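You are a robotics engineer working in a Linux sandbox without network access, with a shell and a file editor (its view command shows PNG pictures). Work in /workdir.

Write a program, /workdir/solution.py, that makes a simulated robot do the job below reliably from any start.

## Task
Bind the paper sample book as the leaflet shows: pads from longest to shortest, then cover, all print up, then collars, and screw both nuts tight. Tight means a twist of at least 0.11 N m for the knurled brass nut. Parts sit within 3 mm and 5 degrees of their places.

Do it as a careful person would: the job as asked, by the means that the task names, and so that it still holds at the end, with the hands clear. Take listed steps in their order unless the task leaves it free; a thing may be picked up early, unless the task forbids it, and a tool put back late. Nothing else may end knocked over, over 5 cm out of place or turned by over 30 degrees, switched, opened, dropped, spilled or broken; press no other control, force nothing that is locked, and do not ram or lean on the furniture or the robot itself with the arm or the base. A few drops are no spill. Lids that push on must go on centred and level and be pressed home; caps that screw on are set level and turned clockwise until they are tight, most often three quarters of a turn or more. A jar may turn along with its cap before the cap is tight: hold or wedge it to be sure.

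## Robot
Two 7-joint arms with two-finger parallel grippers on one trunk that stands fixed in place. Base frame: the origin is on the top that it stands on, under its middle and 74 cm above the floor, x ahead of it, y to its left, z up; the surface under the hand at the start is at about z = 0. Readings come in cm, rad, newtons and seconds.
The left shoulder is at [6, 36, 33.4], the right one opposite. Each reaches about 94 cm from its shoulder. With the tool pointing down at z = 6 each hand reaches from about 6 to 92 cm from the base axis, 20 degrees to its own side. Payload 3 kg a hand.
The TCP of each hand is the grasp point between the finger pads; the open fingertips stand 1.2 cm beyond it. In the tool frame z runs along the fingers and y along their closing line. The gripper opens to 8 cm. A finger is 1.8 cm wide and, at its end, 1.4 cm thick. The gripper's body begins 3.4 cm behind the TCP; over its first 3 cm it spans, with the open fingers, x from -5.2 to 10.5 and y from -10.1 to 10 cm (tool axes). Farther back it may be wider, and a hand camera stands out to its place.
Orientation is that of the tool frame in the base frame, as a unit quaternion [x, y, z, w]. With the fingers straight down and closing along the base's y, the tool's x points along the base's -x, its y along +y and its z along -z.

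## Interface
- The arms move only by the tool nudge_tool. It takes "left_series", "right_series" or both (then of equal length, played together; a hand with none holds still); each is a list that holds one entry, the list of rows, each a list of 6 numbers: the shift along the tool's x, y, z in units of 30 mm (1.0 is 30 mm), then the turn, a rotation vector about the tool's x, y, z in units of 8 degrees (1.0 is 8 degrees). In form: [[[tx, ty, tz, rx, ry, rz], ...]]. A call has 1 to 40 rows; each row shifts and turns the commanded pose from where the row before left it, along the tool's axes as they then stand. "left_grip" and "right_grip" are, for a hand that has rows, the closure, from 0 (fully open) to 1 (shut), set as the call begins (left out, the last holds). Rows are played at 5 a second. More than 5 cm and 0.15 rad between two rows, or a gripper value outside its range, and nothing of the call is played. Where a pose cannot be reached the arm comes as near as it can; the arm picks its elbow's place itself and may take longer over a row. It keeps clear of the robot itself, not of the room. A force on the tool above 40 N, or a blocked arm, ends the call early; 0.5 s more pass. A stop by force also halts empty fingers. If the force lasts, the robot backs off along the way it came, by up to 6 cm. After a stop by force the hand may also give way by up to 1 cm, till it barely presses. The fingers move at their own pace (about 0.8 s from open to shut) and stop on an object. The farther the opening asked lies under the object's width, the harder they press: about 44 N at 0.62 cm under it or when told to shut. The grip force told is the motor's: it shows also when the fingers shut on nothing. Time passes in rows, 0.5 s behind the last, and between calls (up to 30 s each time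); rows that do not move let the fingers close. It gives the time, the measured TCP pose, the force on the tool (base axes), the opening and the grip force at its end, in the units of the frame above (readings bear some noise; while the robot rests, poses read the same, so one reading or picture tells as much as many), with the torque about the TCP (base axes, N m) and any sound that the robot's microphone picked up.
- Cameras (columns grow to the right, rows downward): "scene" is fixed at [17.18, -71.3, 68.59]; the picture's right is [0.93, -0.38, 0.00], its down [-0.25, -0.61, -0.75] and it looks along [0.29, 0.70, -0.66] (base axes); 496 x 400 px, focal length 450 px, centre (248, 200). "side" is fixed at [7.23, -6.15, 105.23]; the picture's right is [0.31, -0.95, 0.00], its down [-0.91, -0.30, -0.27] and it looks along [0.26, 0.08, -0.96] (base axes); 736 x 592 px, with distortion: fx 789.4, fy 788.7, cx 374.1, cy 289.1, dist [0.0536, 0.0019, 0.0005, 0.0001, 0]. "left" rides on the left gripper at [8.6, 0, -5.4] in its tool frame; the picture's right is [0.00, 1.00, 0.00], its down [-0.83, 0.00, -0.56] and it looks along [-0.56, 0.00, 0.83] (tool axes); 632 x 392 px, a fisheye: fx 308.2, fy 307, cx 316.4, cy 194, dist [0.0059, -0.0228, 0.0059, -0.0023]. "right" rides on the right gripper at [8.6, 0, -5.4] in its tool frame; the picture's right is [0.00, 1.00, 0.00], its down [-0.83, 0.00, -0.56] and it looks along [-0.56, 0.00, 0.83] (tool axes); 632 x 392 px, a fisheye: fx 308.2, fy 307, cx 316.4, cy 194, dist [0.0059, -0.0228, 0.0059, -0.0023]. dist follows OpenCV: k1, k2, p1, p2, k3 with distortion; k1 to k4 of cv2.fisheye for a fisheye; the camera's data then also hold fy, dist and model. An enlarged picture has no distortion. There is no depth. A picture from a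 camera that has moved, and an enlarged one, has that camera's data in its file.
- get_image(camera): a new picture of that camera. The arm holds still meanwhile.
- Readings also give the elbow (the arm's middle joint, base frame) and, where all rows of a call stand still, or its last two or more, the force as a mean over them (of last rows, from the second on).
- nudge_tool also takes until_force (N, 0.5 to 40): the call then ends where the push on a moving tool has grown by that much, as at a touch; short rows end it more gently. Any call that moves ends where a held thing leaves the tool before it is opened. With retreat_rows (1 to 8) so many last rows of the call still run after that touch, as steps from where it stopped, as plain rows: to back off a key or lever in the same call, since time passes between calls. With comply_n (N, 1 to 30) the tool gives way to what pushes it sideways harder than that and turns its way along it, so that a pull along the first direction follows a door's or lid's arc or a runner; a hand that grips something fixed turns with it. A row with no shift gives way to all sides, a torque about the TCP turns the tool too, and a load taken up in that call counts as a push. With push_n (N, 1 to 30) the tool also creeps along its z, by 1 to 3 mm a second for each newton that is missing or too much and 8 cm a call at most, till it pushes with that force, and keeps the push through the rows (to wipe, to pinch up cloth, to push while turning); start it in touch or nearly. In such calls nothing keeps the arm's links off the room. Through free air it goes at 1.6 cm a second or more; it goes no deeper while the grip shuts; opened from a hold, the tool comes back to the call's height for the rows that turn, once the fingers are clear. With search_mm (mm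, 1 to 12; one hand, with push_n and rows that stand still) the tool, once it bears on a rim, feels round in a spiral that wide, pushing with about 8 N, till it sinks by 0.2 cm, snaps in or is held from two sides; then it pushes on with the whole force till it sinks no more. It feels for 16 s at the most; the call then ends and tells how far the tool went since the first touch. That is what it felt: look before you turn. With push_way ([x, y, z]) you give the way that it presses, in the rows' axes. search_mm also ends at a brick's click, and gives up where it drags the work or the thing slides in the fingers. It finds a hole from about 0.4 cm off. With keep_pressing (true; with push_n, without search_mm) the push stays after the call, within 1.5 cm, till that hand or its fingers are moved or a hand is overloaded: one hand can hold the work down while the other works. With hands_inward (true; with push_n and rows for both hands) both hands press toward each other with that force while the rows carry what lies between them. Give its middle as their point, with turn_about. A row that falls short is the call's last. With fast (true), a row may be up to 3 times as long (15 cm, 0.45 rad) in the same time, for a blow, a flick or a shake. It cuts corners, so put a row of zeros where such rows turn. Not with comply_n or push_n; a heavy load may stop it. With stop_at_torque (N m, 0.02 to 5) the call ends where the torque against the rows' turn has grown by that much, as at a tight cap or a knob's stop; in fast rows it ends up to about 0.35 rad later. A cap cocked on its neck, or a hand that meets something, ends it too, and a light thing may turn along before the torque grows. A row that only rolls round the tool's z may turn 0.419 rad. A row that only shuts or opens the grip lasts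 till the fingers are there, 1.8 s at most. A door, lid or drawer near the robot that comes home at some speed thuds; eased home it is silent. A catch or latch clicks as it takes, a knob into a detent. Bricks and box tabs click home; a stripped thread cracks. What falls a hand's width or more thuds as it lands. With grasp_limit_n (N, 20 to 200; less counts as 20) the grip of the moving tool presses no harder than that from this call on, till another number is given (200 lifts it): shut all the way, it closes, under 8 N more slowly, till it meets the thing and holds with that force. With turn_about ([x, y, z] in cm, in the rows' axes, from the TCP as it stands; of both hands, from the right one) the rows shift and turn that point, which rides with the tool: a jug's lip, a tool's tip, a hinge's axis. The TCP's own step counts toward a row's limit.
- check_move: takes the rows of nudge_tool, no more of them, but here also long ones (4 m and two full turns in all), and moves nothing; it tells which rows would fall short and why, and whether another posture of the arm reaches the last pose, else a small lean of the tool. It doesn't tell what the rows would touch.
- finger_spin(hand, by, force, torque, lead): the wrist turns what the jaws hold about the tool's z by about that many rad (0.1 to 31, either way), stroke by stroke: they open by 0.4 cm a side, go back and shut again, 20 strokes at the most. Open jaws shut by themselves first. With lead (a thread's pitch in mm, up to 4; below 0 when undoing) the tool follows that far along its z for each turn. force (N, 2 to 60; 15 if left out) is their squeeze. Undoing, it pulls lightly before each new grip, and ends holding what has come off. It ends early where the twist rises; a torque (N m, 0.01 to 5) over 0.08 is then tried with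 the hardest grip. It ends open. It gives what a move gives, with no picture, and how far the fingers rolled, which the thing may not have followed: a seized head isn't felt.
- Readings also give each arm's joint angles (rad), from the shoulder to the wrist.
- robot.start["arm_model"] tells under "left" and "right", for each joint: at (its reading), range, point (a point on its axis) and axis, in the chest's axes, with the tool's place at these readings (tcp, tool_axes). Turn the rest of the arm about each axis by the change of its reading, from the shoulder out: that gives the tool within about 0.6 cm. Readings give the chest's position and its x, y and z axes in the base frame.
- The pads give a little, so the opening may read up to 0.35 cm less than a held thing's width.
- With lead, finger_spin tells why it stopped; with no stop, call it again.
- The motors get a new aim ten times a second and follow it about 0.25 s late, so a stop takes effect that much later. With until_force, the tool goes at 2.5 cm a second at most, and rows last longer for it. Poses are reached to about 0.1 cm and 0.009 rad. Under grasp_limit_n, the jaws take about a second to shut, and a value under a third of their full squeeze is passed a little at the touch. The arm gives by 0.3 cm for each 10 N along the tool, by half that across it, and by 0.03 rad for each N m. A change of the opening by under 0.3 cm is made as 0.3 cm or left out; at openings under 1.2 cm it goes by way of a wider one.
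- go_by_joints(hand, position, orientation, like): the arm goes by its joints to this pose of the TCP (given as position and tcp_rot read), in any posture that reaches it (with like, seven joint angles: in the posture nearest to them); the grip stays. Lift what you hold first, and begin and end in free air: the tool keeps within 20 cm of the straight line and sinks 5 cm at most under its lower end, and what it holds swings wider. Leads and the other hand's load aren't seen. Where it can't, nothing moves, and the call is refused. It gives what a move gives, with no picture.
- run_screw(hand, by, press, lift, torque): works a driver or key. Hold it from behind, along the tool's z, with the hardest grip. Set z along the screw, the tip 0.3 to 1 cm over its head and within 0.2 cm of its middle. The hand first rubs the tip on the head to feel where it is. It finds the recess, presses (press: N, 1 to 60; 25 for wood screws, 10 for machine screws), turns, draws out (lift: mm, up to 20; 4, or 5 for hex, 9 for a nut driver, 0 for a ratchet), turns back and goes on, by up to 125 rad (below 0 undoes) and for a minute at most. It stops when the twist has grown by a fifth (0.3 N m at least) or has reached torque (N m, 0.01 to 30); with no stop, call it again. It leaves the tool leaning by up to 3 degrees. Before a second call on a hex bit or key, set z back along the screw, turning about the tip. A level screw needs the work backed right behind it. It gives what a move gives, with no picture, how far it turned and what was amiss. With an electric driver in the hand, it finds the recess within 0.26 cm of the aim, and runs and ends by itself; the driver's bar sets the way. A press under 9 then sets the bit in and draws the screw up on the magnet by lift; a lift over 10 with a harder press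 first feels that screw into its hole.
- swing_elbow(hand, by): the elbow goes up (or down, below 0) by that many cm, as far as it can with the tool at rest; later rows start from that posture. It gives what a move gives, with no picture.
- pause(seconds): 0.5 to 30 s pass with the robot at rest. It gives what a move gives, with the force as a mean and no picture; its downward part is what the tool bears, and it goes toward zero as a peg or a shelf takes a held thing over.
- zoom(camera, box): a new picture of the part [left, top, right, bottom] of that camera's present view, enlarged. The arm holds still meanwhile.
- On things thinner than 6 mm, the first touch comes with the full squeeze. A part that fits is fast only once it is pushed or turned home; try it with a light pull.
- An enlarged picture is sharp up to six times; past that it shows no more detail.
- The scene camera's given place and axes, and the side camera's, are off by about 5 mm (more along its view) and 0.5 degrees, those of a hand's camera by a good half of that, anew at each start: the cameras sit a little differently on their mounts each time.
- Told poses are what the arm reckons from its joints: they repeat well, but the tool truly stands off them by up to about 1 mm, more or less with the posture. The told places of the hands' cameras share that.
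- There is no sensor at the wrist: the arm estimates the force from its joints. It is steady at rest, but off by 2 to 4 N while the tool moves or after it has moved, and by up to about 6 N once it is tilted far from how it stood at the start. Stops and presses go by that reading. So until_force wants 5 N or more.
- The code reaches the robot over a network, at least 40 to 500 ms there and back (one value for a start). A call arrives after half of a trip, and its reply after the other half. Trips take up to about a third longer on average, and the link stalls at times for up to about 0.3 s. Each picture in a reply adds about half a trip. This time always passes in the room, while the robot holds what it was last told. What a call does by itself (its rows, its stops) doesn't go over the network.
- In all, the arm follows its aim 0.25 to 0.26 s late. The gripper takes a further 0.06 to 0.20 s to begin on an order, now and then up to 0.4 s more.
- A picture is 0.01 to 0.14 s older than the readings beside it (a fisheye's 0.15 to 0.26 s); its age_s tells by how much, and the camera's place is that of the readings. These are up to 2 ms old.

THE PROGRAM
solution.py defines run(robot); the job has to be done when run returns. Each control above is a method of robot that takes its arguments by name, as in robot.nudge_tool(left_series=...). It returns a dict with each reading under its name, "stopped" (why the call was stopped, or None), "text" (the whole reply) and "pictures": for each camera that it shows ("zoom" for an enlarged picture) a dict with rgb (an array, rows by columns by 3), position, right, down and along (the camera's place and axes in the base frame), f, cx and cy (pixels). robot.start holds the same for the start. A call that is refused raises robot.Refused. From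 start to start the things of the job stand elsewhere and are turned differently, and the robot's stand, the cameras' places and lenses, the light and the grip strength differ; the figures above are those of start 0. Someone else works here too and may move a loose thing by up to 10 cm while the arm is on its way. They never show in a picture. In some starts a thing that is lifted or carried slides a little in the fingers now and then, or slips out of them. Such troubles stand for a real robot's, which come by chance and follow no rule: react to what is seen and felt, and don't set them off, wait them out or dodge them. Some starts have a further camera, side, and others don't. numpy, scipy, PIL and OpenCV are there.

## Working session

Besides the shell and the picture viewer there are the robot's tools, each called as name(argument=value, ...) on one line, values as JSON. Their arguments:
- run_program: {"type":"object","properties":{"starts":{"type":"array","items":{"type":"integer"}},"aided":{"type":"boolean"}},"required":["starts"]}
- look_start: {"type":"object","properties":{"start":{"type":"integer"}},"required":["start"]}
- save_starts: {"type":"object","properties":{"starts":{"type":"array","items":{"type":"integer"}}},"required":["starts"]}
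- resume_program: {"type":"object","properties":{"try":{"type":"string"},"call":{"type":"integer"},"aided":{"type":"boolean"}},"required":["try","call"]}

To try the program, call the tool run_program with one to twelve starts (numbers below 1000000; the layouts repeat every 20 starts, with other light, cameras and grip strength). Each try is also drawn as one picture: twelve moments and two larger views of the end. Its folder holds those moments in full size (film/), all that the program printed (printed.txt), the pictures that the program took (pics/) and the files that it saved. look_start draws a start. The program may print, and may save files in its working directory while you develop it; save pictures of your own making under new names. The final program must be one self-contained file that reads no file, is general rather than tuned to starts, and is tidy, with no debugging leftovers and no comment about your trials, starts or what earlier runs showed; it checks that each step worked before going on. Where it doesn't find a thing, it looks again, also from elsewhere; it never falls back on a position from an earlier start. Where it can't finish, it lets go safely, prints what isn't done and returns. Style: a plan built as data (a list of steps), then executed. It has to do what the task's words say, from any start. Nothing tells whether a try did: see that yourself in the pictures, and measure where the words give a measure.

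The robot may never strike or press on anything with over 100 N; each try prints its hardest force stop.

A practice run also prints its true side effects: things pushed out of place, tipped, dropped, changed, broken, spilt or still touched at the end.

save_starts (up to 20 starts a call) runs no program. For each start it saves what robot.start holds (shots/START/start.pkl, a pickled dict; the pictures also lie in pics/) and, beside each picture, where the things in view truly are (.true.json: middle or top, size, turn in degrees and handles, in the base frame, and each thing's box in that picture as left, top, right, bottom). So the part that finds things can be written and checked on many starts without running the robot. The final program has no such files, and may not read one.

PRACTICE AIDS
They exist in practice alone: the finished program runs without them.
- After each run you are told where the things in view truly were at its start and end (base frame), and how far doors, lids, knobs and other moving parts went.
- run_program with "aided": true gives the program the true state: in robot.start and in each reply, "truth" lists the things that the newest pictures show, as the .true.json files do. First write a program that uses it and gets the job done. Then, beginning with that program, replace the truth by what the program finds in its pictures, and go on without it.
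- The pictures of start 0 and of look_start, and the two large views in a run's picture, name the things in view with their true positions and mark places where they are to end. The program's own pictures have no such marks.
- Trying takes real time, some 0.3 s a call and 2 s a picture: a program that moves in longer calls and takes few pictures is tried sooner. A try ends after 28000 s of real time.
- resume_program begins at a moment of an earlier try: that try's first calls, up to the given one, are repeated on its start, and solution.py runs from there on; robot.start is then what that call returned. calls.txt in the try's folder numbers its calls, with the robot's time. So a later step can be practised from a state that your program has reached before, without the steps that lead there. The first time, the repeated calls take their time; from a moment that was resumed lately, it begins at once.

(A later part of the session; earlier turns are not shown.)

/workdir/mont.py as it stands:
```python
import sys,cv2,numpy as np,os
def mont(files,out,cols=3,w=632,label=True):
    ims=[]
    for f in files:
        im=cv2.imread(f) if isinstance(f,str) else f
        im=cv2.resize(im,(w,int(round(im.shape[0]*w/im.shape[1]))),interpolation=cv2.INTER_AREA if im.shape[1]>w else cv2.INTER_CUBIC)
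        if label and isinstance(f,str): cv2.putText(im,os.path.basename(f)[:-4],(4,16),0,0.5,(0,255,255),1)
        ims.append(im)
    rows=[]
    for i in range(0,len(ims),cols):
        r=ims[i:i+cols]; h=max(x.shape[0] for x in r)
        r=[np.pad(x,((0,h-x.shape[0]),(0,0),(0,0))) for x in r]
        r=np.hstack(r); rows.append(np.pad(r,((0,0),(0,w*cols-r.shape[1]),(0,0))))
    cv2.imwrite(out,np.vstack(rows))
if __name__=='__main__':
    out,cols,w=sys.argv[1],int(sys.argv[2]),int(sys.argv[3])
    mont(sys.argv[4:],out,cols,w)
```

```bash
cd /workdir; for s in 6 19; do echo == $s; grep -E '^(move|check)' runs/003_start$s/printed.txt | sed "s/'truth'.*//" | cut -c1-700; done; grep -E '^[0-9] ' runs/003_start6/printed.txt
```

```text
== 6
move left [45. 48. 50.] err [0.05 0.02 0.03] [ 0.004  0.    -0.006] None pics [] clock 2.2 real 1.2 [-0.159, -0.469, -0.11, 2.11, -0.045, 1.499, -0.248] [-0.7, -0.3, 0.9]
move right [ 40. -20.  26.] err [-0.04 -0.04 -0.06] [ 0.0037  0.0015 -0.0005] None pics [] clock 4.5 real 1.2 [0.546, -0.433, -0.108, 2.714, -0.065, 0.859, -0.295] [0.5, 0.2, 0.6]
move right [32.  0. 13.] err [-0.03  0.13  0.17] [-0.0042 -0.0042 -0.0028] None pics [] clock 6.9 real 1.3 [0.848, 0.08, 0.096, 2.587, -0.009, 0.475, -0.621] [-0.1, 0.5, 0.5]
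check right [[22.8, 35.1, 12.0], [22.8, 35.1, 2.8]] 10 {'stopped': None, 'text': 'right hand would fall short: row 8, 9, 10 (row 8: the arm would meet the other arm; short by 2.3 cm and 0.0 rad; no clear posture reaches the last pose from here)', 'right hand would fall short': 'row 8, 9, 10 (row 8: the arm would meet the other arm; short by 2.3 cm and 0.0 rad; no clear posture reaches the last pose from here)', 
check right [[22.8, 33.1, 12.0], [22.8, 33.1, 2.8]] 9 {'stopped': None, 'text': "right hand would fall short: row 7, 8, 9 (row 7: the arm would meet the robot's body; short by 1.2 cm and 0.0 rad; no clear posture reaches the last pose from here; it does with the tool turned by [0.0, 0.524, 0.0] rad about the base axes)", 'right hand would fall short': "row 7, 8, 9 (row 7: the arm would meet the robot's body; short by 1.2 cm and 0.0 rad; no clear posture reaches the last pose from here; it does with the tool turned by [0.0, 0.524, 0.0] rad about the base axes)", 
check right [[22.8, 31.1, 12.0], [22.8, 31.1, 2.8]] 9 {'stopped': None, 'text': "right hand would fall short: row 8, 9 (row 8: the arm would meet the robot's body; short by 4.6 cm and 0.0 rad; no clear posture reaches the last pose from here; it does with the tool turned by [0.0, 0.524, 0.0] rad about the base axes)", 'right hand would fall short': "row 8, 9 (row 8: the arm would meet the robot's body; short by 4.6 cm and 0.0 rad; no clear posture reaches the last pose from here; it does with the tool turned by [0.0, 0.524, 0.0] rad about the base axes)", 
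check right [[31.4, 36.7, 12.0], [31.4, 36.7, 2.8]] 10 {'stopped': None, 'text': 'every row is in reach', 'every row is in reach': '', 
check right [[31.4, 34.7, 12.0], [31.4, 34.7, 2.8]] 10 {'stopped': None, 'text': 'every row is in reach', 'every row is in reach': '', 
move right [25.8 31.  12. ] err [ 0.16 -0.02 -0.03] [0.0014 0.0014 0.0028] None pics [] clock 11.5 real 2.1 [0.866, 0.789, 0.51, 1.567, -0.459, 0.908, -0.031] [1.8, 0.3, 1.3]
move right [22.8 33.   6. ] err [ 3.09 -1.94  5.82] [0.0014 0.0014 0.0028] None pics [] clock 12.4 real 0.5 [0.869, 0.792, 0.51, 1.564, -0.459, 0.906, -0.03] [0.4, -0.4, 1.0]
move right [32. 10. 13.] err [-0.03 -0.06 -0.03] [ 0.0014 -0.0014  0.0028] None pics [] clock 15.5 real 1.3 [0.447, 0.33, 0.59, 2.295, -0.33, 0.595, -0.279] [-0.8, 0.9, 1.5]
move right [ 40. -20.  26.] err [-0.01 -0.11 -0.07] [-0.0011 -0.0026 -0.0005] None pics [] clock 74.9 real 1.7 [0.115, -0.454, 0.332, 2.714, 0.19, 0.867, -0.494] [0.9, 0.9, 1.5]
move right [ 45. -48.  50.] err [ 0.04  0.01 -0.01] [-0.006  0.    -0.002] None pics [] clock 78.2 real 1.8 [-0.309, -0.466, 0.007, 2.112, 0.009, 1.497, -0.305] [0.4, 0.7, 1.3]
move left [40. 20. 26.] err [-0.28  0.04 -0.05] [-0.0022  0.0052  0.005 ] None pics [] clock 81.5 real 1.9 [0.257, -0.443, 0.192, 2.717, 0.103, 0.867, -0.428] [0.1, 0.0, 0.4]
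move left [32.  0. 13.] err [ 0.04 -0.04  0.03] [ 0.     -0.0057  0.0057] None pics [] clock 84.1 real 1.5 [0.51, 0.091, 0.422, 2.588, -0.077, 0.468, -0.578] [0.2, -0.3, 0.4]
check left [[23.9, -19.8, 12.0], [23.9, -19.8, 2.8]] 7 {'stopped': None, 'text': 'every row is in reach', 'every row is in reach': '', 
check left [[23.9, -21.3, 12.0], [23.9, -21.3, 2.8]] 7 {'stopped': None, 'text': 'every row is in reach', 'every row is in reach': '', 
check left [[32.5, -22.8, 12.0], [32.5, -22.8, 2.8]] 7 {'stopped': None, 'text': 'every row is in reach', 'every row is in reach': '', 
check left [[41.1, -20.3, 12.0], [41.1, -20.3, 2.8]] 7 {'stopped': None, 'text': 'every row is in reach', 'every row is in reach': '', 
move left [ 26.9 -20.   12. ] err [0.13 0.01 0.  ] [-0.0028 -0.     -0.0057] None pics [] clock 87.0 real 1.3 [0.81, 0.49, 0.408, 2.032, -0.305, 0.677, -0.15] [-0.2, 0.5, 1.1]
move left [ 23.9 -21.3   6. ] err [ 0.02  0.11 -0.02] [-0.0014  0.0042  0.0028] None pics [] clock 88.2 real 0.8 [0.902, 0.621, 0.358, 2.002, -0.384, 0.586, -0.051] [0.5, -0.3, 0.6]
== 19
move left [45. 48. 50.] err [-0.06  0.05  0.  ] [ 0.002 -0.002  0.   ] None pics [] clock 3.4 real 2.0 [0.045, -0.492, -0.265, 2.114, -0.122, 1.504, -0.18] [1.2, 0.0, 0.2]
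move right [ 40. -20.  26.] err [ 0.01  0.03 -0.09] [-0.0008  0.0018  0.0014] None pics [] clock 5.4 real 1.1 [0.3, -0.431, 0.145, 2.712, 0.08, 0.859, -0.407] [0.4, 0.2, 0.1]
move right [32.  0. 13.] err [-0.02  0.01  0.09] [-0.     -0.0028 -0.0028] None pics [] clock 7.7 real 1.4 [0.562, 0.087, 0.374, 2.588, -0.07, 0.471, -0.578] [0.8, -0.5, -0.2]
check right [[23.7, 24.8, 12.0], [23.7, 24.8, 2.8]] 8 {'stopped': None, 'text': 'every row is in reach', 'every row is in reach': '', 
check right [[23.7, 22.8, 12.0], [23.7, 22.8, 2.8]] 7 {'stopped': None, 'text': 'every row is in reach', 'every row is in reach': '', 
check right [[23.7, 20.8, 12.0], [23.7, 20.8, 2.8]] 7 {'stopped': None, 'text': 'every row is in reach', 'every row is in reach': '', 
check right [[32.3, 26.3, 12.0], [32.3, 26.3, 2.8]] 8 {'stopped': None, 'text': 'every row is in reach', 'every row is in reach': '', 
check right [[32.3, 24.3, 12.0], [32.3, 24.3, 2.8]] 7 {'stopped': None, 'text': 'every row is in reach', 'every row is in reach': '', 
move right [26.7 20.7 12. ] err [ 0.08 -0.05 -0.09] [ 0.      0.0028 -0.    ] None pics [] clock 10.2 real 1.1 [0.853, 0.499, 0.374, 2.009, -0.281, 0.684, -0.164] [0.6, -1.0, -1.3]
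move right [23.7 22.7  6. ] err [0.03 0.11 0.04] [0.     0.0028 0.0014] None pics [] clock 11.4 real 0.6 [0.949, 0.646, 0.33, 1.946, -0.351, 0.606, -0.063] [-1.3, 0.6, 0.8]
move right [32. 10. 13.] err [-0.04 -0.14 -0.02] [-0.0014 -0.0071 -0.    ] None pics [] clock 13.5 real 1.0 [0.635, 0.291, 0.405, 2.309, -0.208, 0.567, -0.37] [1.6, 0.8, -0.6]
move right [ 40. -20.  26.] err [0.01 0.02 0.11] [0.0018 0.0008 0.0058] None pics [] clock 66.4 real 1.6 [0.297, -0.435, 0.15, 2.71, 0.079, 0.864, -0.4] [0.5, -0.6, -1.1]
move right [ 45. -48.  50.] err [ 0.19 -0.03  0.04] [ 0.     0.    -0.008] None pics [] clock 69.6 real 1.9 [-0.101, -0.469, -0.152, 2.107, -0.068, 1.499, -0.239] [0.3, 0.1, -0.5]
move left [40. 20. 26.] err [ 0.02 -0.06 -0.03] [0.     0.     0.0005] None pics [] clock 72.7 real 1.8 [0.449, -0.428, -0.007, 2.712, -0.003, 0.857, -0.342] [1.0, 0.1, 1.2]
move left [32.  0. 13.] err [0.04 0.   0.07] [0.0028 0.     0.0028] None pics [] clock 75.1 real 1.5 [0.731, 0.086, 0.206, 2.585, -0.033, 0.475, -0.607] [2.1, -0.3, 1.2]
check left [[23.7, -30.1, 12.0], [23.7, -30.1, 2.8]] 9 {'stopped': None, 'text': "left hand would fall short: row 8, 9 (row 8: the arm would meet the robot's body; short by 4.5 cm and 0.0 rad; no clear posture reaches the last pose from here; it does with the tool turned by [-0.192, 0.192, 0.0] rad about the base axes)", 'left hand would fall short': "row 8, 9 (row 8: the arm would meet the robot's body; short by 4.5 cm and 0.0 rad; no clear posture reaches the last pose from here; it does with the tool turned by [-0.192, 0.192, 0.0] rad about the base axes)", 
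check left [[23.7, -31.6, 12.0], [23.7, -31.6, 2.8]] 9 {'stopped': None, 'text': "left hand would fall short: row 8, 9 (row 8: the arm would meet the robot's body; short by 4.6 cm and 0.0 rad; no clear posture reaches the last pose from here; it does with the tool turned by [0.0, 0.524, 0.0] rad about the base axes)", 'left hand would fall short': "row 8, 9 (row 8: the arm would meet the robot's body; short by 4.6 cm and 0.0 rad; no clear posture reaches the last pose from here; it does with the tool turned by [0.0, 0.524, 0.0] rad about the base axes)", 
check left [[32.3, -33.3, 12.0], [32.3, -33.3, 2.8]] 9 {'stopped': None, 'text': 'every row is in reach', 'every row is in reach': '', 
check left [[40.9, -30.9, 12.0], [40.9, -30.9, 2.8]] 9 {'stopped': None, 'text': 'every row is in reach', 'every row is in reach': '', 
move left [ 26.7 -30.3  12. ] err [ 0.11 -0.02 -0.1 ] [-0.0028 -0.     -0.0014] None pics [] clock 78.1 real 1.6 [1.089, 0.714, 0.211, 1.602, -0.188, 0.845, -0.194] [0.2, 2.1, 1.0]
move left [ 23.7 -31.6   6. ] err [2.   0.83 3.72] [-0.0042 -0.0042 -0.0028] None pics [] clock 79.1 real 0.7 [1.058, 0.763, 0.269, 1.592, -0.258, 0.817, -0.136] [0.4, 0.2, 2.0]
0 0.02 [31.97, 9.96, 12.97] [-0.706, 0.708, -0.001, 0.0] [0.449, 0.33, 0.59, 2.293, -0.332, 0.597, -0.279]
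0 0.02 [31.97, 9.96, 12.97] [-0.706, 0.708, -0.001, 0.0] [0.449, 0.33, 0.59, 2.293, -0.332, 0.597, -0.279]
0 0.02 [32.01, 9.88, 12.97] [-0.706, 0.708, -0.001, 0.0] [0.447, 0.328, 0.59, 2.295, -0.33, 0.595, -0.281]
0 0.05 [32.0, 9.88, 12.97] [-0.706, 0.708, -0.001, 0.0] [0.447, 0.328, 0.59, 2.295, -0.33, 0.595, -0.281]
0 0.05 [32.0, 9.88, 12.97] [-0.706, 0.708, -0.001, 0.0] [0.447, 0.328, 0.59, 2.295, -0.33, 0.595, -0.281]
0 0.1 [32.03, 9.78, 12.98] [-0.706, 0.708, -0.001, 0.0] [0.445, 0.326, 0.59, 2.299, -0.33, 0.595, -0.283]
0 -0.02 [32.03, 9.78, 12.97] [-0.706, 0.708, -0.001, 0.0] [0.445, 0.326, 0.59, 2.299, -0.33, 0.595, -0.283]
0 -0.02 [32.03, 9.78, 12.97] [-0.706, 0.708, -0.001, 0.0] [0.445, 0.326, 0.59, 2.299, -0.33, 0.595, -0.283]
0 -0.05 [32.03, 9.78, 12.97] [-0.706, 0.708, -0.001, 0.0] [0.445, 0.326, 0.59, 2.299, -0.33, 0.595, -0.283]
0 -0.05 [31.99, 9.86, 12.94] [-0.706, 0.708, -0.001, 0.0] [0.447, 0.328, 0.59, 2.295, -0.332, 0.595, -0.281]
0 -0.1 [31.99, 9.93, 12.93] [-0.706, 0.708, -0.001, 0.0] [0.449, 0.33, 0.59, 2.293, -0.332, 0.597, -0.279]
0 0 [32.01, 9.91, 12.95] [-0.706, 0.708, -0.001, 0.0] [0.447, 0.33, 0.59, 2.293, -0.332, 0.597, -0.279]
0 0 [32.01, 9.91, 12.95] [-0.706, 0.708, -0.001, 0.0] [0.447, 0.33, 0.59, 2.293, -0.332, 0.597, -0.279]
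1 0.02 [32.01, 9.91, 12.95] [-0.706, 0.708, -0.001, 0.0] [0.447, 0.33, 0.59, 2.293, -0.332, 0.597, -0.279]
1 0.02 [32.01, 9.91, 12.95] [-0.706, 0.708, -0.001, 0.0] [0.447, 0.33, 0.59, 2.293, -0.332, 0.597, -0.279]
1 0.02 [32.01, 9.91, 12.95] [-0.706, 0.708, -0.001, 0.0] [0.447, 0.33, 0.59, 2.293, -0.332, 0.597, -0.279]
1 0.05 [31.9, 9.88, 12.96] [-0.706, 0.708, -0.001, 0.0] [0.449, 0.328, 0.59, 2.297, -0.33, 0.595, -0.279]
1 0.05 [31.91, 9.88, 12.95] [-0.706, 0.708, -0.001, 0.0] [0.449, 0.328, 0.59, 2.297, -0.33, 0.595, -0.279]
1 0.1 [31.76, 9.94, 12.95] [-0.706, 0.708, -0.001, 0.0] [0.45, 0.328, 0.592, 2.297, -0.332, 0.595, -0.276]
1 -0.02 [31.77, 9.94, 12.95] [-0.706, 0.708, -0.001, 0.0] [0.45, 0.328, 0.592, 2.297, -0.332, 0.595, -0.276]
1 -0.02 [31.76, 9.94, 12.95] [-0.706, 0.708, -0.001, 0.0] [0.45, 0.328, 0.592, 2.297, -0.332, 0.595, -0.276]
1 -0.05 [31.77, 9.94, 12.95] [-0.706, 0.708, -0.001, 0.0] [0.45, 0.328, 0.592, 2.297, -0.332, 0.595, -0.276]
1 -0.05 [31.86, 9.98, 12.95] [-0.706, 0.708, -0.001, 0.0] [0.45, 0.33, 0.59, 2.293, -0.332, 0.597, -0.276]
1 -0.1 [31.99, 9.92, 12.96] [-0.706, 0.708, -0.001, 0.0] [0.449, 0.33, 0.59, 2.293, -0.332, 0.597, -0.279]
1 0 [31.99, 9.92, 12.95] [-0.706, 0.708, -0.001, 0.0] [0.449, 0.33, 0.59, 2.293, -0.332, 0.597, -0.279]
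1 0 [31.99, 9.92, 12.96] [-0.706, 0.708, -0.001, 0.0] [0.449, 0.33, 0.59, 2.293, -0.332, 0.597, -0.279]
2 0.02 [31.99, 9.92, 12.96] [-0.706, 0.708, -0.001, 0.0] [0.449, 0.33, 0.59, 2.293, -0.332, 0.597, -0.279]
2 0.02 [31.99, 9.92, 12.96] [-0.706, 0.708, -0.001, 0.0] [0.449, 0.33, 0.59, 2.293, -0.332, 0.597, -0.279]
2 0.02 [31.99, 9.92, 12.96] [-0.706, 0.708, -0.001, 0.0] [0.449, 0.33, 0.59, 2.293, -0.332, 0.597, -0.279]
2 0.05 [32.01, 9.93, 12.82] [-0.706, 0.708, -0.001, 0.0] [0.449, 0.333, 0.588, 2.293, -0.335, 0.595, -0.278]
2 0.05 [32.01, 9.93, 12.84] [-0.706, 0.708, -0.001, 0.0] [0.449, 0.333, 0.588, 2.293, -0.333, 0.595, -0.278]
2 0.1 [31.99, 9.91, 12.72] [-0.706, 0.708, -0.001, 0.0] [0.45, 0.335, 0.586, 2.293, -0.337, 0.593, -0.276]
2 -0.02 [31.99, 9.91, 12.74] [-0.706, 0.708, -0.001, 0.0] [0.45, 0.335, 0.586, 2.293, -0.337, 0.593, -0.276]
2 -0.02 [31.99, 9.91, 12.73] [-0.706, 0.708, -0.001, 0.0] [0.45, 0.335, 0.586, 2.293, -0.337, 0.593, -0.276]
2 -0.05 [31.99, 9.94, 12.85] [-0.706, 0.708, -0.001, 0.0] [0.449, 0.333, 0.588, 2.293, -0.333, 0.595, -0.278]
2 -0.05 [31.99, 9.93, 12.83] [-0.706, 0.708, -0.001, 0.0] [0.449, 0.333, 0.588, 2.293, -0.333, 0.595, -0.278]
2 -0.1 [32.0, 9.93, 12.94] [-0.706, 0.708, -0.001, 0.0] [0.449, 0.33, 0.59, 2.293, -0.332, 0.597, -0.279]
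2 0 [31.99, 9.93, 12.93] [-0.706, 0.708, -0.001, 0.0] [0.449, 0.33, 0.59, 2.293, -0.332, 0.597, -0.279]
2 0 [32.0, 9.93, 12.94] [-0.706, 0.708, -0.001, 0.0] [0.449, 0.33, 0.59, 2.293, -0.332, 0.597, -0.279]
5 0.02 [32.0, 9.93, 12.94] [-0.706, 0.708, -0.001, 0.0] [0.449, 0.33, 0.59, 2.293, -0.332, 0.597, -0.279]
5 0.02 [32.0, 9.93, 12.94] [-0.706, 0.708, -0.001, 0.0] [0.449, 0.33, 0.59, 2.293, -0.332, 0.597, -0.279]
5 0.02 [32.0, 9.93, 12.94] [-0.706, 0.708, -0.001, 0.0] [0.449, 0.33, 0.59, 2.293, -0.332, 0.597, -0.279]
5 0.05 [32.0, 9.93, 12.93] [-0.703, 0.711, -0.001, 0.0] [0.45, 0.33, 0.588, 2.293, -0.33, 0.595, -0.271]
5 0.05 [32.0, 9.93, 12.93] [-0.703, 0.711, -0.001, 0.0] [0.45, 0.33, 0.588, 2.293, -0.332, 0.597, -0.271]
5 0.1 [32.01, 9.93, 12.92] [-0.698, 0.716, -0.001, 0.0] [0.452, 0.33, 0.585, 2.293, -0.33, 0.595, -0.257]
5 -0.02 [32.0, 9.93, 12.92] [-0.698, 0.716, -0.001, 0.0] [0.452, 0.33, 0.585, 2.293, -0.33, 0.595, -0.258]
5 -0.02 [32.0, 9.93, 12.92] [-0.698, 0.716, -0.001, 0.0] [0.452, 0.33, 0.585, 2.293, -0.33, 0.595, -0.258]
5 -0.05 [32.0, 9.93, 12.92] [-0.701, 0.713, -0.001, 0.0] [0.45, 0.33, 0.586, 2.293, -0.33, 0.595, -0.265]
5 -0.05 [32.0, 9.93, 12.92] [-0.701, 0.713, -0.001, 0.0] [0.45, 0.33, 0.586, 2.293, -0.33, 0.595, -0.265]
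5 -0.1 [31.99, 9.94, 12.93] [-0.706, 0.708, -0.001, 0.0] [0.449, 0.332, 0.59, 2.293, -0.332, 0.595, -0.279]
5 0 [32.0, 9.94, 12.92] [-0.706, 0.708, -0.001, 0.0] [0.449, 0.332, 0.588, 2.293, -0.332, 0.595, -0.279]
5 0 [32.0, 9.94, 12.93] [-0.706, 0.708, -0.001, 0.0] [0.449, 0.332, 0.588, 2.293, -0.332, 0.595, -0.279]
3 0.02 [32.0, 9.94, 12.93] [-0.706, 0.708, -0.001, 0.0] [0.449, 0.332, 0.588, 2.293, -0.332, 0.595, -0.279]
3 0.02 [32.0, 9.94, 12.93] [-0.706, 0.708, -0.001, 0.0] [0.449, 0.332, 0.588, 2.293, -0.332, 0.595, -0.279]
3 0.02 [32.0, 9.94, 12.93] [-0.706, 0.708, -0.001, 0.0] [0.449, 0.332, 0.588, 2.293, -0.332, 0.595, -0.279]
3 0.05 [32.0, 9.93, 12.93] [-0.706, 0.708, -0.003, 0.004] [0.452, 0.328, 0.585, 2.299, -0.342, 0.586, -0.271]
3 0.05 [31.97, 9.91, 12.91] [-0.706, 0.708, -0.005, 0.008] [0.457, 0.325, 0.581, 2.302, -0.351, 0.579, -0.26]
3 0.1 [31.95, 9.94, 12.92] [-0.707, 0.708, -0.011, 0.011] [0.468, 0.323, 0.572, 2.302, -0.368, 0.579, -0.243]
3 -0.02 [31.97, 9.93, 12.92] [-0.707, 0.708, -0.011, 0.011] [0.468, 0.323, 0.572, 2.302, -0.368, 0.581, -0.244]
3 -0.02 [32.0, 9.94, 12.93] [-0.707, 0.708, -0.009, 0.006] [0.463, 0.326, 0.578, 2.299, -0.358, 0.588, -0.255]
3 -0.05 [31.97, 9.91, 13.01] [-0.706, 0.708, -0.005, 0.009] [0.456, 0.323, 0.581, 2.304, -0.349, 0.581, -0.264]
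3 -0.05 [31.97, 9.95, 13.02] [-0.707, 0.708, -0.003, 0.004] [0.452, 0.326, 0.586, 2.299, -0.339, 0.588, -0.272]
3 -0.1 [31.97, 9.94, 13.01] [-0.706, 0.708, -0.001, 0.0] [0.447, 0.328, 0.59, 2.293, -0.328, 0.597, -0.281]
3 0 [31.99, 9.93, 13.01] [-0.706, 0.708, -0.001, 0.0] [0.447, 0.328, 0.59, 2.293, -0.33, 0.597, -0.281]
3 0 [31.99, 9.94, 13.01] [-0.706, 0.708, -0.001, 0.0] [0.447, 0.328, 0.59, 2.293, -0.33, 0.597, -0.281]
```

```bash
cd /workdir; ls runs/003_start6/pics/*.png | tail -8; python3 mont.py v/m.png 3 560 $(ls runs/003_start6/pics/*.png | grep -v 000_ | head -3) $(ls runs/003_start19/pics/*.png | tail -3)
```

```text
runs/003_start6/pics/000_scene.png
runs/003_start6/pics/000_side.png
runs/003_start6/pics/013_scene.png
runs/003_start6/pics/014_side.png
runs/003_start6/pics/015_right.png
runs/003_start6/pics/105_scene.png
runs/003_start6/pics/106_side.png
runs/003_start6/pics/107_left.png
```

View /workdir/v/m.png

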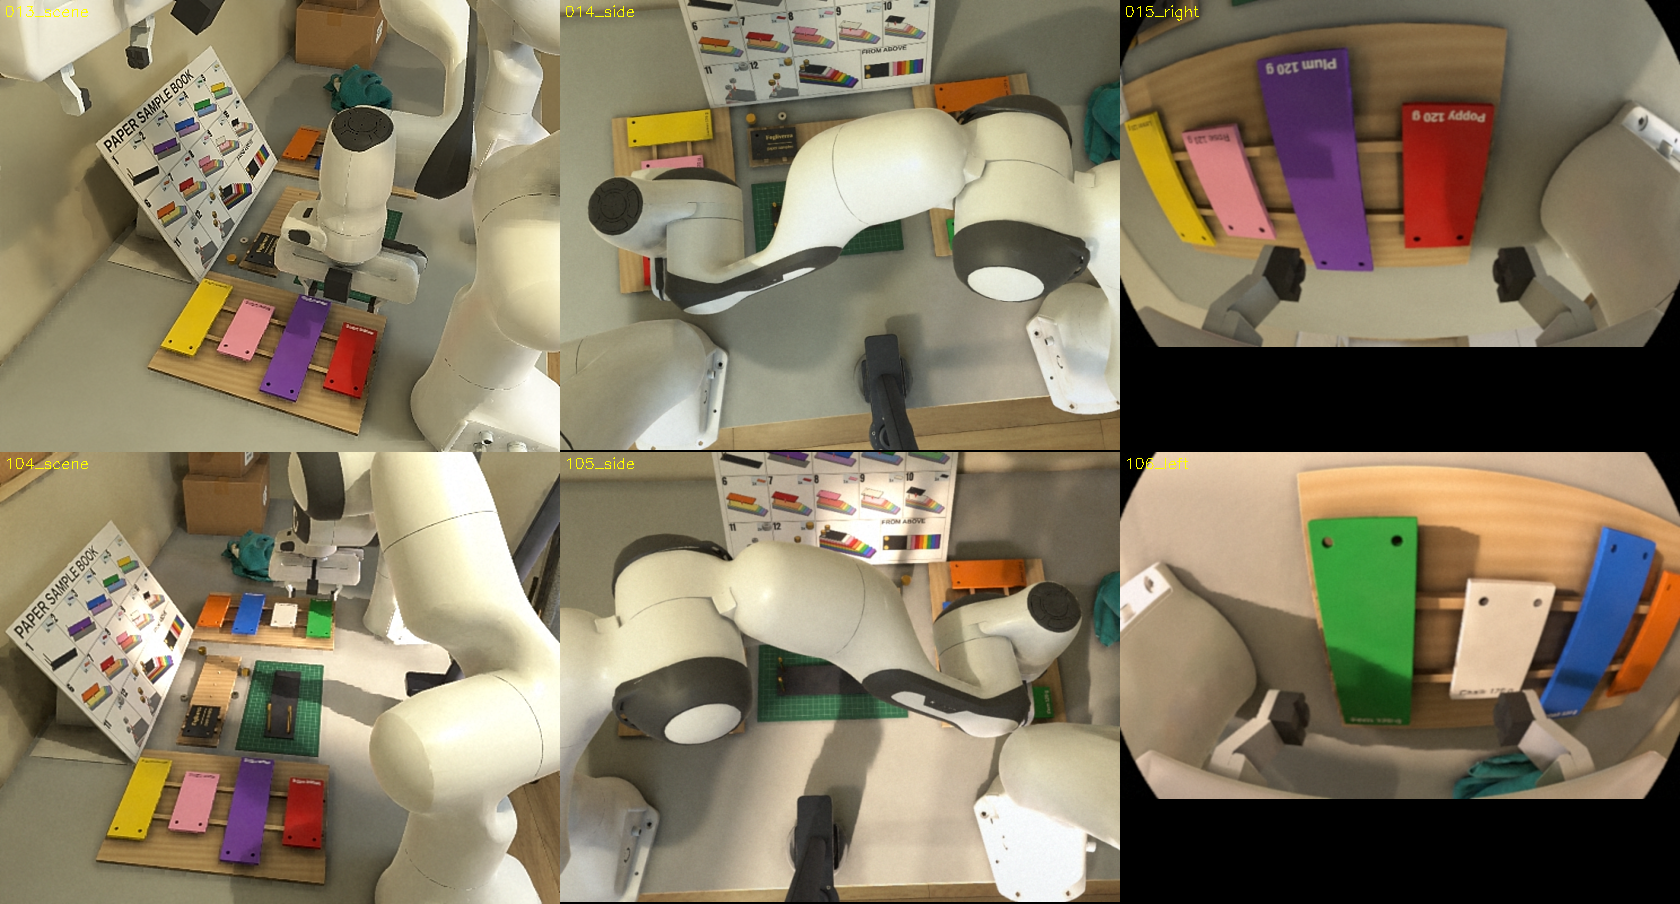

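```bash
cd /workdir; cat > head1.py <<'EOF'
import numpy as np, time, pickle
from scipy.spatial.transform import Rotation as Rot
LOG=open('log.txt','w')
def log(*a): print(*a,file=LOG,flush=True)

def down(yaw, pitch=0.0, roll=0.0):
    return (Rot.from_euler('z', yaw, degrees=True) * Rot.from_matrix(np.diag([-1., 1, -1])) * Rot.from_euler('y', pitch, degrees=True)* Rot.from_euler('x', roll, degrees=True)).as_matrix()

def proj(cam, P):
    d = np.array(P, float) - cam['position']
    x, y, z = d @ cam['right'], d @ cam['down'], d @ cam['along']
    if cam.get('model') == 'fisheye':
        r = np.hypot(x, y); th = np.arctan2(r, z); k = cam['dist']
        td = th*(1+k[0]*th**2+k[1]*th**4+k[2]*th**6+k[3]*th**8)
        return cam['cx']+cam['f']*td*x/r, cam['cy']+cam['fy']*td*y/r
    return cam['cx']+cam['f']*x/z, cam['cy']+cam['f']*y/z

class B:
    def __init__(s, robot):
        s.r = robot; s.last = robot.start
        s.cmd = {h: s.pose(h) for h in ('left','right')}
        s.n=0
    def pose(s, h):
        return np.array(s.last[h+'_position']), Rot.from_quat(s.last[h+'_tcp_rot']).as_matrix()
    def rows(s, start, p, R, step=3.0):
        p0, R0 = start
        rv = Rot.from_matrix(R0.T @ R).as_rotvec()
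        n = int(max(1, np.ceil(np.linalg.norm(p-p0)/step), np.ceil(np.linalg.norm(rv)/0.13)))
        rows = []
        Rk = R0
        for k in range(n):
            rows.append(list(Rk.T @ (p-p0)/n/3) + list(np.degrees(rv/n)/8))
            Rk = Rk @ Rot.from_rotvec(rv/n).as_matrix()
        return [[float(x) for x in r] for r in rows]
    def move(s, h, p, R, step=3.0, grip=None, **kw):
        p = np.array(p, float)
        if grip is not None: kw[h+'_grip']=grip
        s.last = s.r.nudge_tool(**{h+'_series': [s.rows(s.cmd[h], p, R, step)]}, **kw)
        p1, R1 = s.pose(h)
        s.cmd[h]=(p,R) if np.linalg.norm(p1-p)<0.4 and not s.last['stopped'] else (p1,R1)
        log('move', h, p.round(2), 'err', (p1-p).round(3), Rot.from_matrix(R.T @ R1).as_rotvec().round(4), s.last['stopped'], 't', s.last['clock'], s.last[h+'_joint angles'], s.last[h+'_force'], s.last[h+'_moment'], s.last[h+'_opening'], s.last[h+'_gripper_force'], s.last.get('sound',''))
    def grip(s,h,g,**kw):
        s.move(h,*s.cmd[h],grip=g,**kw)
    def check(s,h,pts):
        rows=[]; a=s.cmd[h]
        for p,R in pts:
            p=np.array(p,float); rows+=s.rows(a,p,R,4.9); a=(p,R)
        return s.r.check_move(**{h+'_series': [rows]})['text']
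    def keep(s,pic,tag):
        s.n+=1
        d={k:v for k,v in pic.items()}; d['state']={k:v for k,v in s.last.items() if k not in('pictures','text')}
        pickle.dump(d,open(f'p{s.n:03d}_{tag}.pkl','wb'))
        return pic
    def img(s,c,tag=''):
        return s.keep(s.r.get_image(camera=c)['pictures'][c],c+tag)
    def zoom(s,c,cam,P,w=106,h=None,tag=''):
        u,v=proj(cam,P); h=h or w; H,W=cam['rgb'].shape[:2]
        u=np.clip(u,w/2,W-w/2); v=np.clip(v,h/2,H-h/2)
        r=s.r.zoom(camera=c, box=[int(u-w/2), int(v-h/2), int(u+w/2), int(v+h/2)])
        return s.keep(r['pictures']['zoom'],'zoom'+c+tag)
EOF
cat head1.py > solution.py; cat >> solution.py <<'EOF'
def run(robot):
    b = B(robot)
    b.move('left', [40, 24, 26], down(0))
    b.move('right', [42, -22, 26], down(0))
    # gripper shape: left hand seen by the right camera
    b.move('left', [32, 12, 22], down(0))
    b.move('right', [33, -14, 29], down(90, -35))
    c = b.img('right')
    b.zoom('right', c, [30, 12, 25], 200)
    b.move('left', [32, 12, 22], down(-90))
    c = b.img('right')
    b.zoom('right', c, [32, 12, 25], 250)
    b.zoom('right', c, [36, 12, 22], 60)
    b.move('right', [45, -48, 40], down(0))
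    b.move('left', [40.8, -24, 12], down(-90))
    c = b.img('left')
    b.zoom('left', c, [40.8, -20, 2.2], 250)
    b.zoom('left', c, [37, -26.5, 2.2], 200)
    b.move('left', [40.8, -25.3, 5], down(-90), grip=1-7.0/8)
    c = b.img('left')
    b.zoom('left', c, [40.8, -18.6, 2.2], 250)
    b.move('left', [40.8, -25.3, 2.6], down(-90), until_force=6)
    b.img('left')
    b.grip('left', 1, grasp_limit_n=25)
    b.img('left')
    b.move('left', [40.8, -25.3, 6], down(-90))
    c = b.img('left')
    b.zoom('left', c, [40.8, -18.6, 5.6], 250)
    b.zoom('left', c, [43.8, -25.3, 5.6], 100)
    b.move('left', [40.8, -25.3, 11], down(-90))
    b.move('left', [29.5, -5, 11], down(-90))
    c = b.img('left')
    b.move('left', [29.5, -5, 18], down(-90))
    b.move('right', [45, -30, 26], down(0))
    c=b.img('scene'); b.zoom('scene', c, [29.5,-5,19],83,67)
    b.move('left', [40.8, -5, 11], down(-90))
    b.move('right', [45, -48, 40], down(0))
    b.move('left', [40.8, -25.3, 11], down(-90))
    b.move('left', [40.8, -25.3, 2.65], down(-90), until_force=6)
    b.grip('left', 1-7/8)
    b.move('left', [40.8, -25.3, 12], down(-90))
    b.move('left', [30, -20, 12], down(-90))
    for x in (22.8, 23.7):
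      for yo in (0, -10, -20):
        for pitch in (0, -15):
            ok=None
            for y in (-23,-24,-25,-26,-27,-28,-29,-30,-31,-32):
                t=b.check('left',[([x,y,8],down(-90+yo,pitch)),([x,y,2.6],down(-90+yo,pitch))])
                if not t.startswith('every'): break
                ok=y
            log(x,yo,pitch,ok,t[:110])
EOF
python3 -c "
from kin import *
print(down(90,-35), down(-90,-15))"
```

```text
[[-1.59594560e-16 -1.00000000e+00  5.55111512e-17]
 [-8.19152044e-01  1.73472348e-16  5.73576436e-01]
 [-5.73576436e-01  5.55111512e-17 -8.19152044e-01]] [[-1.63064007e-16  1.00000000e+00  2.77555756e-17]
 [ 9.65925826e-01  1.70002901e-16 -2.58819045e-01]
 [-2.58819045e-01  0.00000000e+00 -9.65925826e-01]]
```

run_program(starts=[0])

```text
start 0: the program ran to its end; ended at 55 s after 137 calls; force stops 0; side effects: none; picture: runs/004_start0/film.png
truly, at the start (base frame, cm): back board with posts middle [29.5, 2.0, 3.9], turned -90.0 degrees; purple paper pad middle [32.2, 30.5, 1.9], turned -90.0 degrees; blue paper pad middle [40.8, -26.5, 1.9], turned -90.0 degrees; green paper pad middle [23.6, -26.5, 1.9], turned -90.0 degrees; yellow paper pad middle [49.4, 30.5, 1.9], turned -90.0 degrees; orange paper pad middle [49.4, -26.5, 1.9], turned -90.0 degrees; red paper pad middle [23.6, 30.5, 1.9], turned -90.0 degrees; pink paper pad middle [40.8, 30.5, 1.9], turned -90.0 degrees; white paper pad middle [32.2, -26.5, 1.9], turned -90.0 degrees; front cover middle [45.5, 11.7, 1.8], turned -86.0 degrees; steel collar middle [46.7, -6.5, 1.2], turned -113.0 degrees; steel collar middle [39.5, -5.0, 0.4], turned 124.0 degrees; knurled brass nut middle [49.3, -2.6, 1.5], turned -127.0 degrees; knurled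 brass nut middle [49.9, 1.1, 1.5], turned 22.0 degrees; sample book leaflet middle [62.6, 2.0, 13.3], turned -90.0 degrees; left pad board middle [36.5, 30.5, 0.8], turned -90.0 degrees
truly, at the end (base frame, cm): back board with posts middle [29.5, 2.0, 3.9], turned -90.0 degrees; purple paper pad middle [32.2, 30.5, 1.9], turned -90.0 degrees; blue paper pad middle [40.8, -26.5, 1.9], turned -90.0 degrees; green paper pad middle [23.6, -26.5, 1.9], turned -90.0 degrees; yellow paper pad middle [49.4, 30.5, 1.9], turned -90.0 degrees; orange paper pad middle [49.4, -26.5, 1.9], turned -90.0 degrees; red paper pad middle [23.6, 30.5, 1.9], turned -90.0 degrees; pink paper pad middle [40.8, 30.5, 1.9], turned -90.0 degrees; white paper pad middle [32.2, -26.5, 1.9], turned -90.0 degrees; front cover middle [45.5, 11.7, 1.8], turned -86.0 degrees; steel collar middle [46.7, -6.5, 1.2], turned -113.0 degrees; steel collar middle [39.5, -5.0, 0.4], turned 124.0 degrees; knurled brass nut middle [49.3, -2.6, 1.5], turned -127.0 degrees; knurled brass nut middle [49.9, 1.1, 1.5], turned 22.0 degrees; right pad board middle [36.5, -26.5, 0.8], turned -90.0 degrees; green work mat middle [29.5, 2.0, 0.2], turned -90.0 degrees
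```

```bash
cd /workdir; ls runs/004_start0; cut -c1-260 runs/004_start0/log.txt | sed -n '8,16p;20,40p'; cat > pk.py <<'EOF'
import sys,pickle,cv2,os
from mont import mont
out,cols,w=sys.argv[1],int(sys.argv[2]),int(sys.argv[3])
ims=[]
for f in sys.argv[4:]:
    im=pickle.load(open(f,'rb'))['rgb'][...,::-1].copy()
    cv2.putText(im,os.path.basename(f)[:-4],(4,16),0,0.55,(0,255,255),1); ims.append(im)
mont(ims,out,cols,w)
EOF
cd runs/004_start0; PYTHONPATH=/workdir python3 /workdir/pk.py /workdir/v/m.png 3 560 p002* p004* p005* p007* p008* p010* p014* p015* p018*
```

```text
calls.txt
film
film.png
log.txt
p001_right.pkl
p002_zoomright.pkl
p003_right.pkl
p004_zoomright.pkl
p005_zoomright.pkl
p006_left.pkl
p007_zoomleft.pkl
p008_zoomleft.pkl
p009_left.pkl
p010_zoomleft.pkl
p011_left.pkl
p012_left.pkl
p013_left.pkl
p014_zoomleft.pkl
p015_zoomleft.pkl
p016_left.pkl
p017_scene.pkl
p018_zoomscene.pkl
pics
printed.txt
solution.py
move left [ 40.8 -25.3   5. ] err [ 0.09 -0.07  0.06] [ 0.0028  0.     -0.0057] None t 20.0 [0.927, 0.866, 0.152, 1.518, -0.164, 0.77, -0.421] [-0.2, 0.5, -1.2] [-0.07, -0.03, 0.06] 6.98 0.0 
move left [ 40.8 -25.3   2.6] err [ 0.11 -0.01  0.01] [ 0.0028  0.     -0.0057] None t 21.8 [0.93, 0.915, 0.147, 1.501, -0.171, 0.74, -0.419] [-1.5, -0.9, -0.4] [0.08, -0.2, 0.06] 6.98 0.0 
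move left [ 40.8 -25.3   2.6] err [ 0.11 -0.01  0.02] [ 0.      0.     -0.0057] None t 23.5 [0.93, 0.913, 0.147, 1.503, -0.171, 0.738, -0.417] [-1.4, -1.3, -0.4] [0.11, -0.21, 0.05] 5.54 25.6 
move left [ 40.8 -25.3   6. ] err [0.01 0.01 0.06] [ 0.0028  0.     -0.0057] None t 24.6 [0.923, 0.845, 0.157, 1.529, -0.166, 0.782, -0.419] [-1.0, 0.7, -2.8] [-0.04, -0.11, -0.02] 5.54 25.5 
move left [ 40.8 -25.3  11. ] err [0.12 0.05 0.03] [ 0.0028  0.     -0.0057] None t 26.0 [0.911, 0.754, 0.173, 1.548, -0.157, 0.853, -0.426] [0.0, 1.0, -1.9] [-0.13, -0.02, 0.05] 5.54 25.4 
move left [29.5 -5.  11. ] err [0.04 0.06 0.07] [ 0.      0.     -0.0057] None t 28.2 [0.798, 0.204, 0.237, 2.494, -0.108, 0.452, -0.438] [0.1, 0.6, -1.9] [-0.1, -0.01, -0.02] 5.54 25.4 
move left [29.5 -5.  18. ] err [0.   0.11 0.09] [-0.      0.0028 -0.0028] None t 29.5 [0.775, 0.024, 0.272, 2.484, -0.012, 0.637, -0.508] [0.2, 0.7, -2.3] [0.08, -0.06, -0.14] 5.54 25.4 
move right [ 45. -30.  26.] err [-0.01  0.06 -0.04] [0.006 0.    0.004] None t 31.7 [0.129, -0.367, 0.028, 2.66, 0.007, 0.848, 0.154] [-1.4, -1.5, -0.3] [0.24, -0.25, 0.09] 8.0 0.1 
move left [40.8 -5.  11. ] err [0.05 0.03 0.  ] [-0.      0.0028 -0.0028] None t 33.6 [0.721, 0.342, 0.14, 2.265, -0.093, 0.541, -0.635] [0.3, 0.5, -1.7] [-0.04, -0.01, -0.02] 5.54 25.9 
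move left [ 40.8  -25.3    2.65] err [0.06 0.01 0.12] [ 0.0014  0.0014 -0.0057] None t 43.0 [0.948, 0.909, 0.127, 1.504, -0.148, 0.738, -0.431] [-1.3, 1.2, -0.3] [-0.13, -0.25, -0.04] 7.02 0.0 
move left [ 40.8 -25.3  12. ] err [0.09 0.   0.05] [ 0.      0.     -0.0057] None t 44.4 [0.927, 0.737, 0.154, 1.548, -0.134, 0.867, -0.438] [-1.3, 0.5, -2.6] [0.11, -0.14, -0.08] 7.02 0.0 
move left [ 30. -20.  12.] err [0.06 0.08 0.07] [-0.0014 -0.0014 -0.0057] None t 46.0 [0.976, 0.482, 0.194, 1.997, -0.143, 0.674, -0.305] [0.0, -0.2, -0.8] [0.06, -0.06, -0.02] 7.02 0.2 
22.8 0 0 -26 left hand would fall short: row 3 (row 3: the arm would meet the robot's body; short by 0.4 cm and 0.0 rad; no
22.8 0 -15 -28 left hand would fall short: row 3 (row 3: the arm would meet the robot's body; short by 0.9 cm and 0.017 rad; 
22.8 -10 0 -28 left hand would fall short: row 3 (row 3: the arm would meet the robot's body; short by 0.8 cm and 0.017 rad; 
22.8 -10 -15 -29 left hand would fall short: row 3 (row 3: the arm would meet the robot's body; short by 0.4 cm and 0.017 rad; 
22.8 -20 0 -30 left hand would fall short: row 3 (row 3: the arm would meet the other arm; short by 1.9 cm and 0.052 rad; no 
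22.8 -20 -15 -31 left hand would fall short: row 4 (row 4: the arm would meet the robot's body; short by 0.3 cm and 0.017 rad; 
23.7 0 0 -27 left hand would fall short: row 3 (row 3: the arm would meet the robot's body; short by 0.5 cm and 0.0 rad; no
23.7 0 -15 -29 left hand would fall short: row 3 (row 3: the arm would meet the robot's body; short by 0.9 cm and 0.017 rad; 
23.7 -10 0 -29 left hand would fall short: row 3 (row 3: the arm would meet the robot's body; short by 0.8 cm and 0.017 rad; 
23.7 -10 -15 -31 left hand would fall short: row 3 (row 3: the arm would meet the robot's body; short by 1.2 cm and 0.035 rad; 
23.7 -20 0 -30 left hand would fall short: row 3 (row 3: the arm would meet the other arm; short by 0.6 cm and 0.017 rad; ano
23.7 -20 -15 -32 every row is in reachTraceback (most recent call last):
  File "/workdir/pk.py", line 1, in <module>
    import sys,pickle,cv2,os
ModuleNotFoundError: No module named 'cv2'
```

View /workdir/v/m.png

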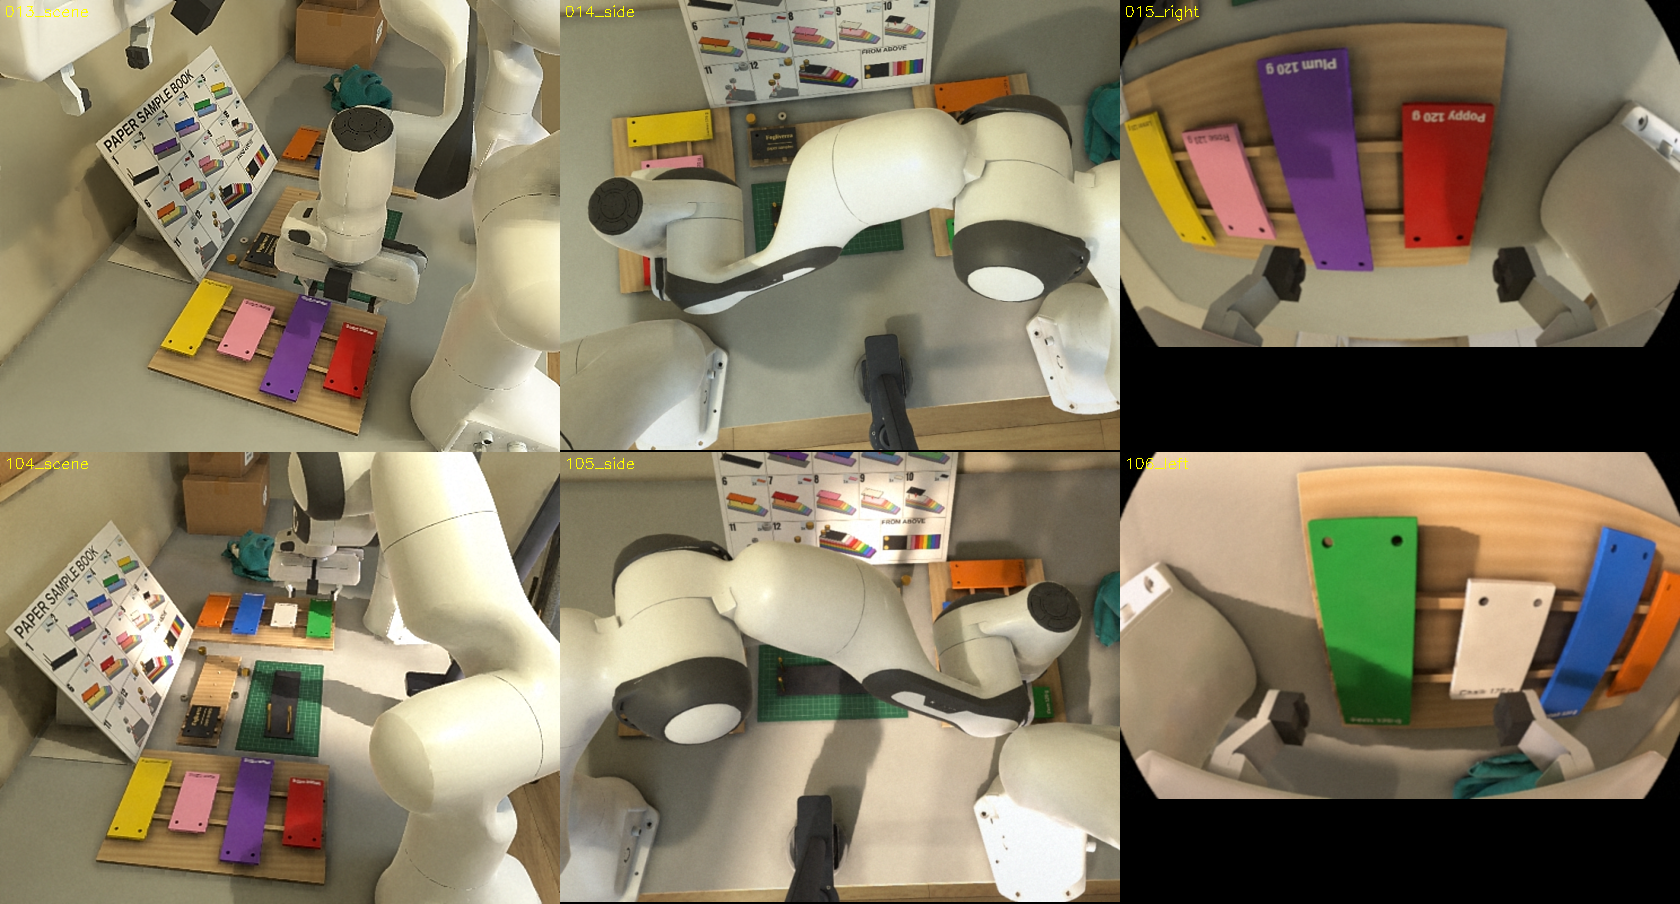

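```bash
cd /workdir; R=runs/004_start0; python3 pk.py v/m.png 3 520 $R/p002* $R/p004* $R/p005* $R/p007* $R/p008* $R/p010* $R/p014* $R/p015* $R/p018*
```

```text
(no output)
```

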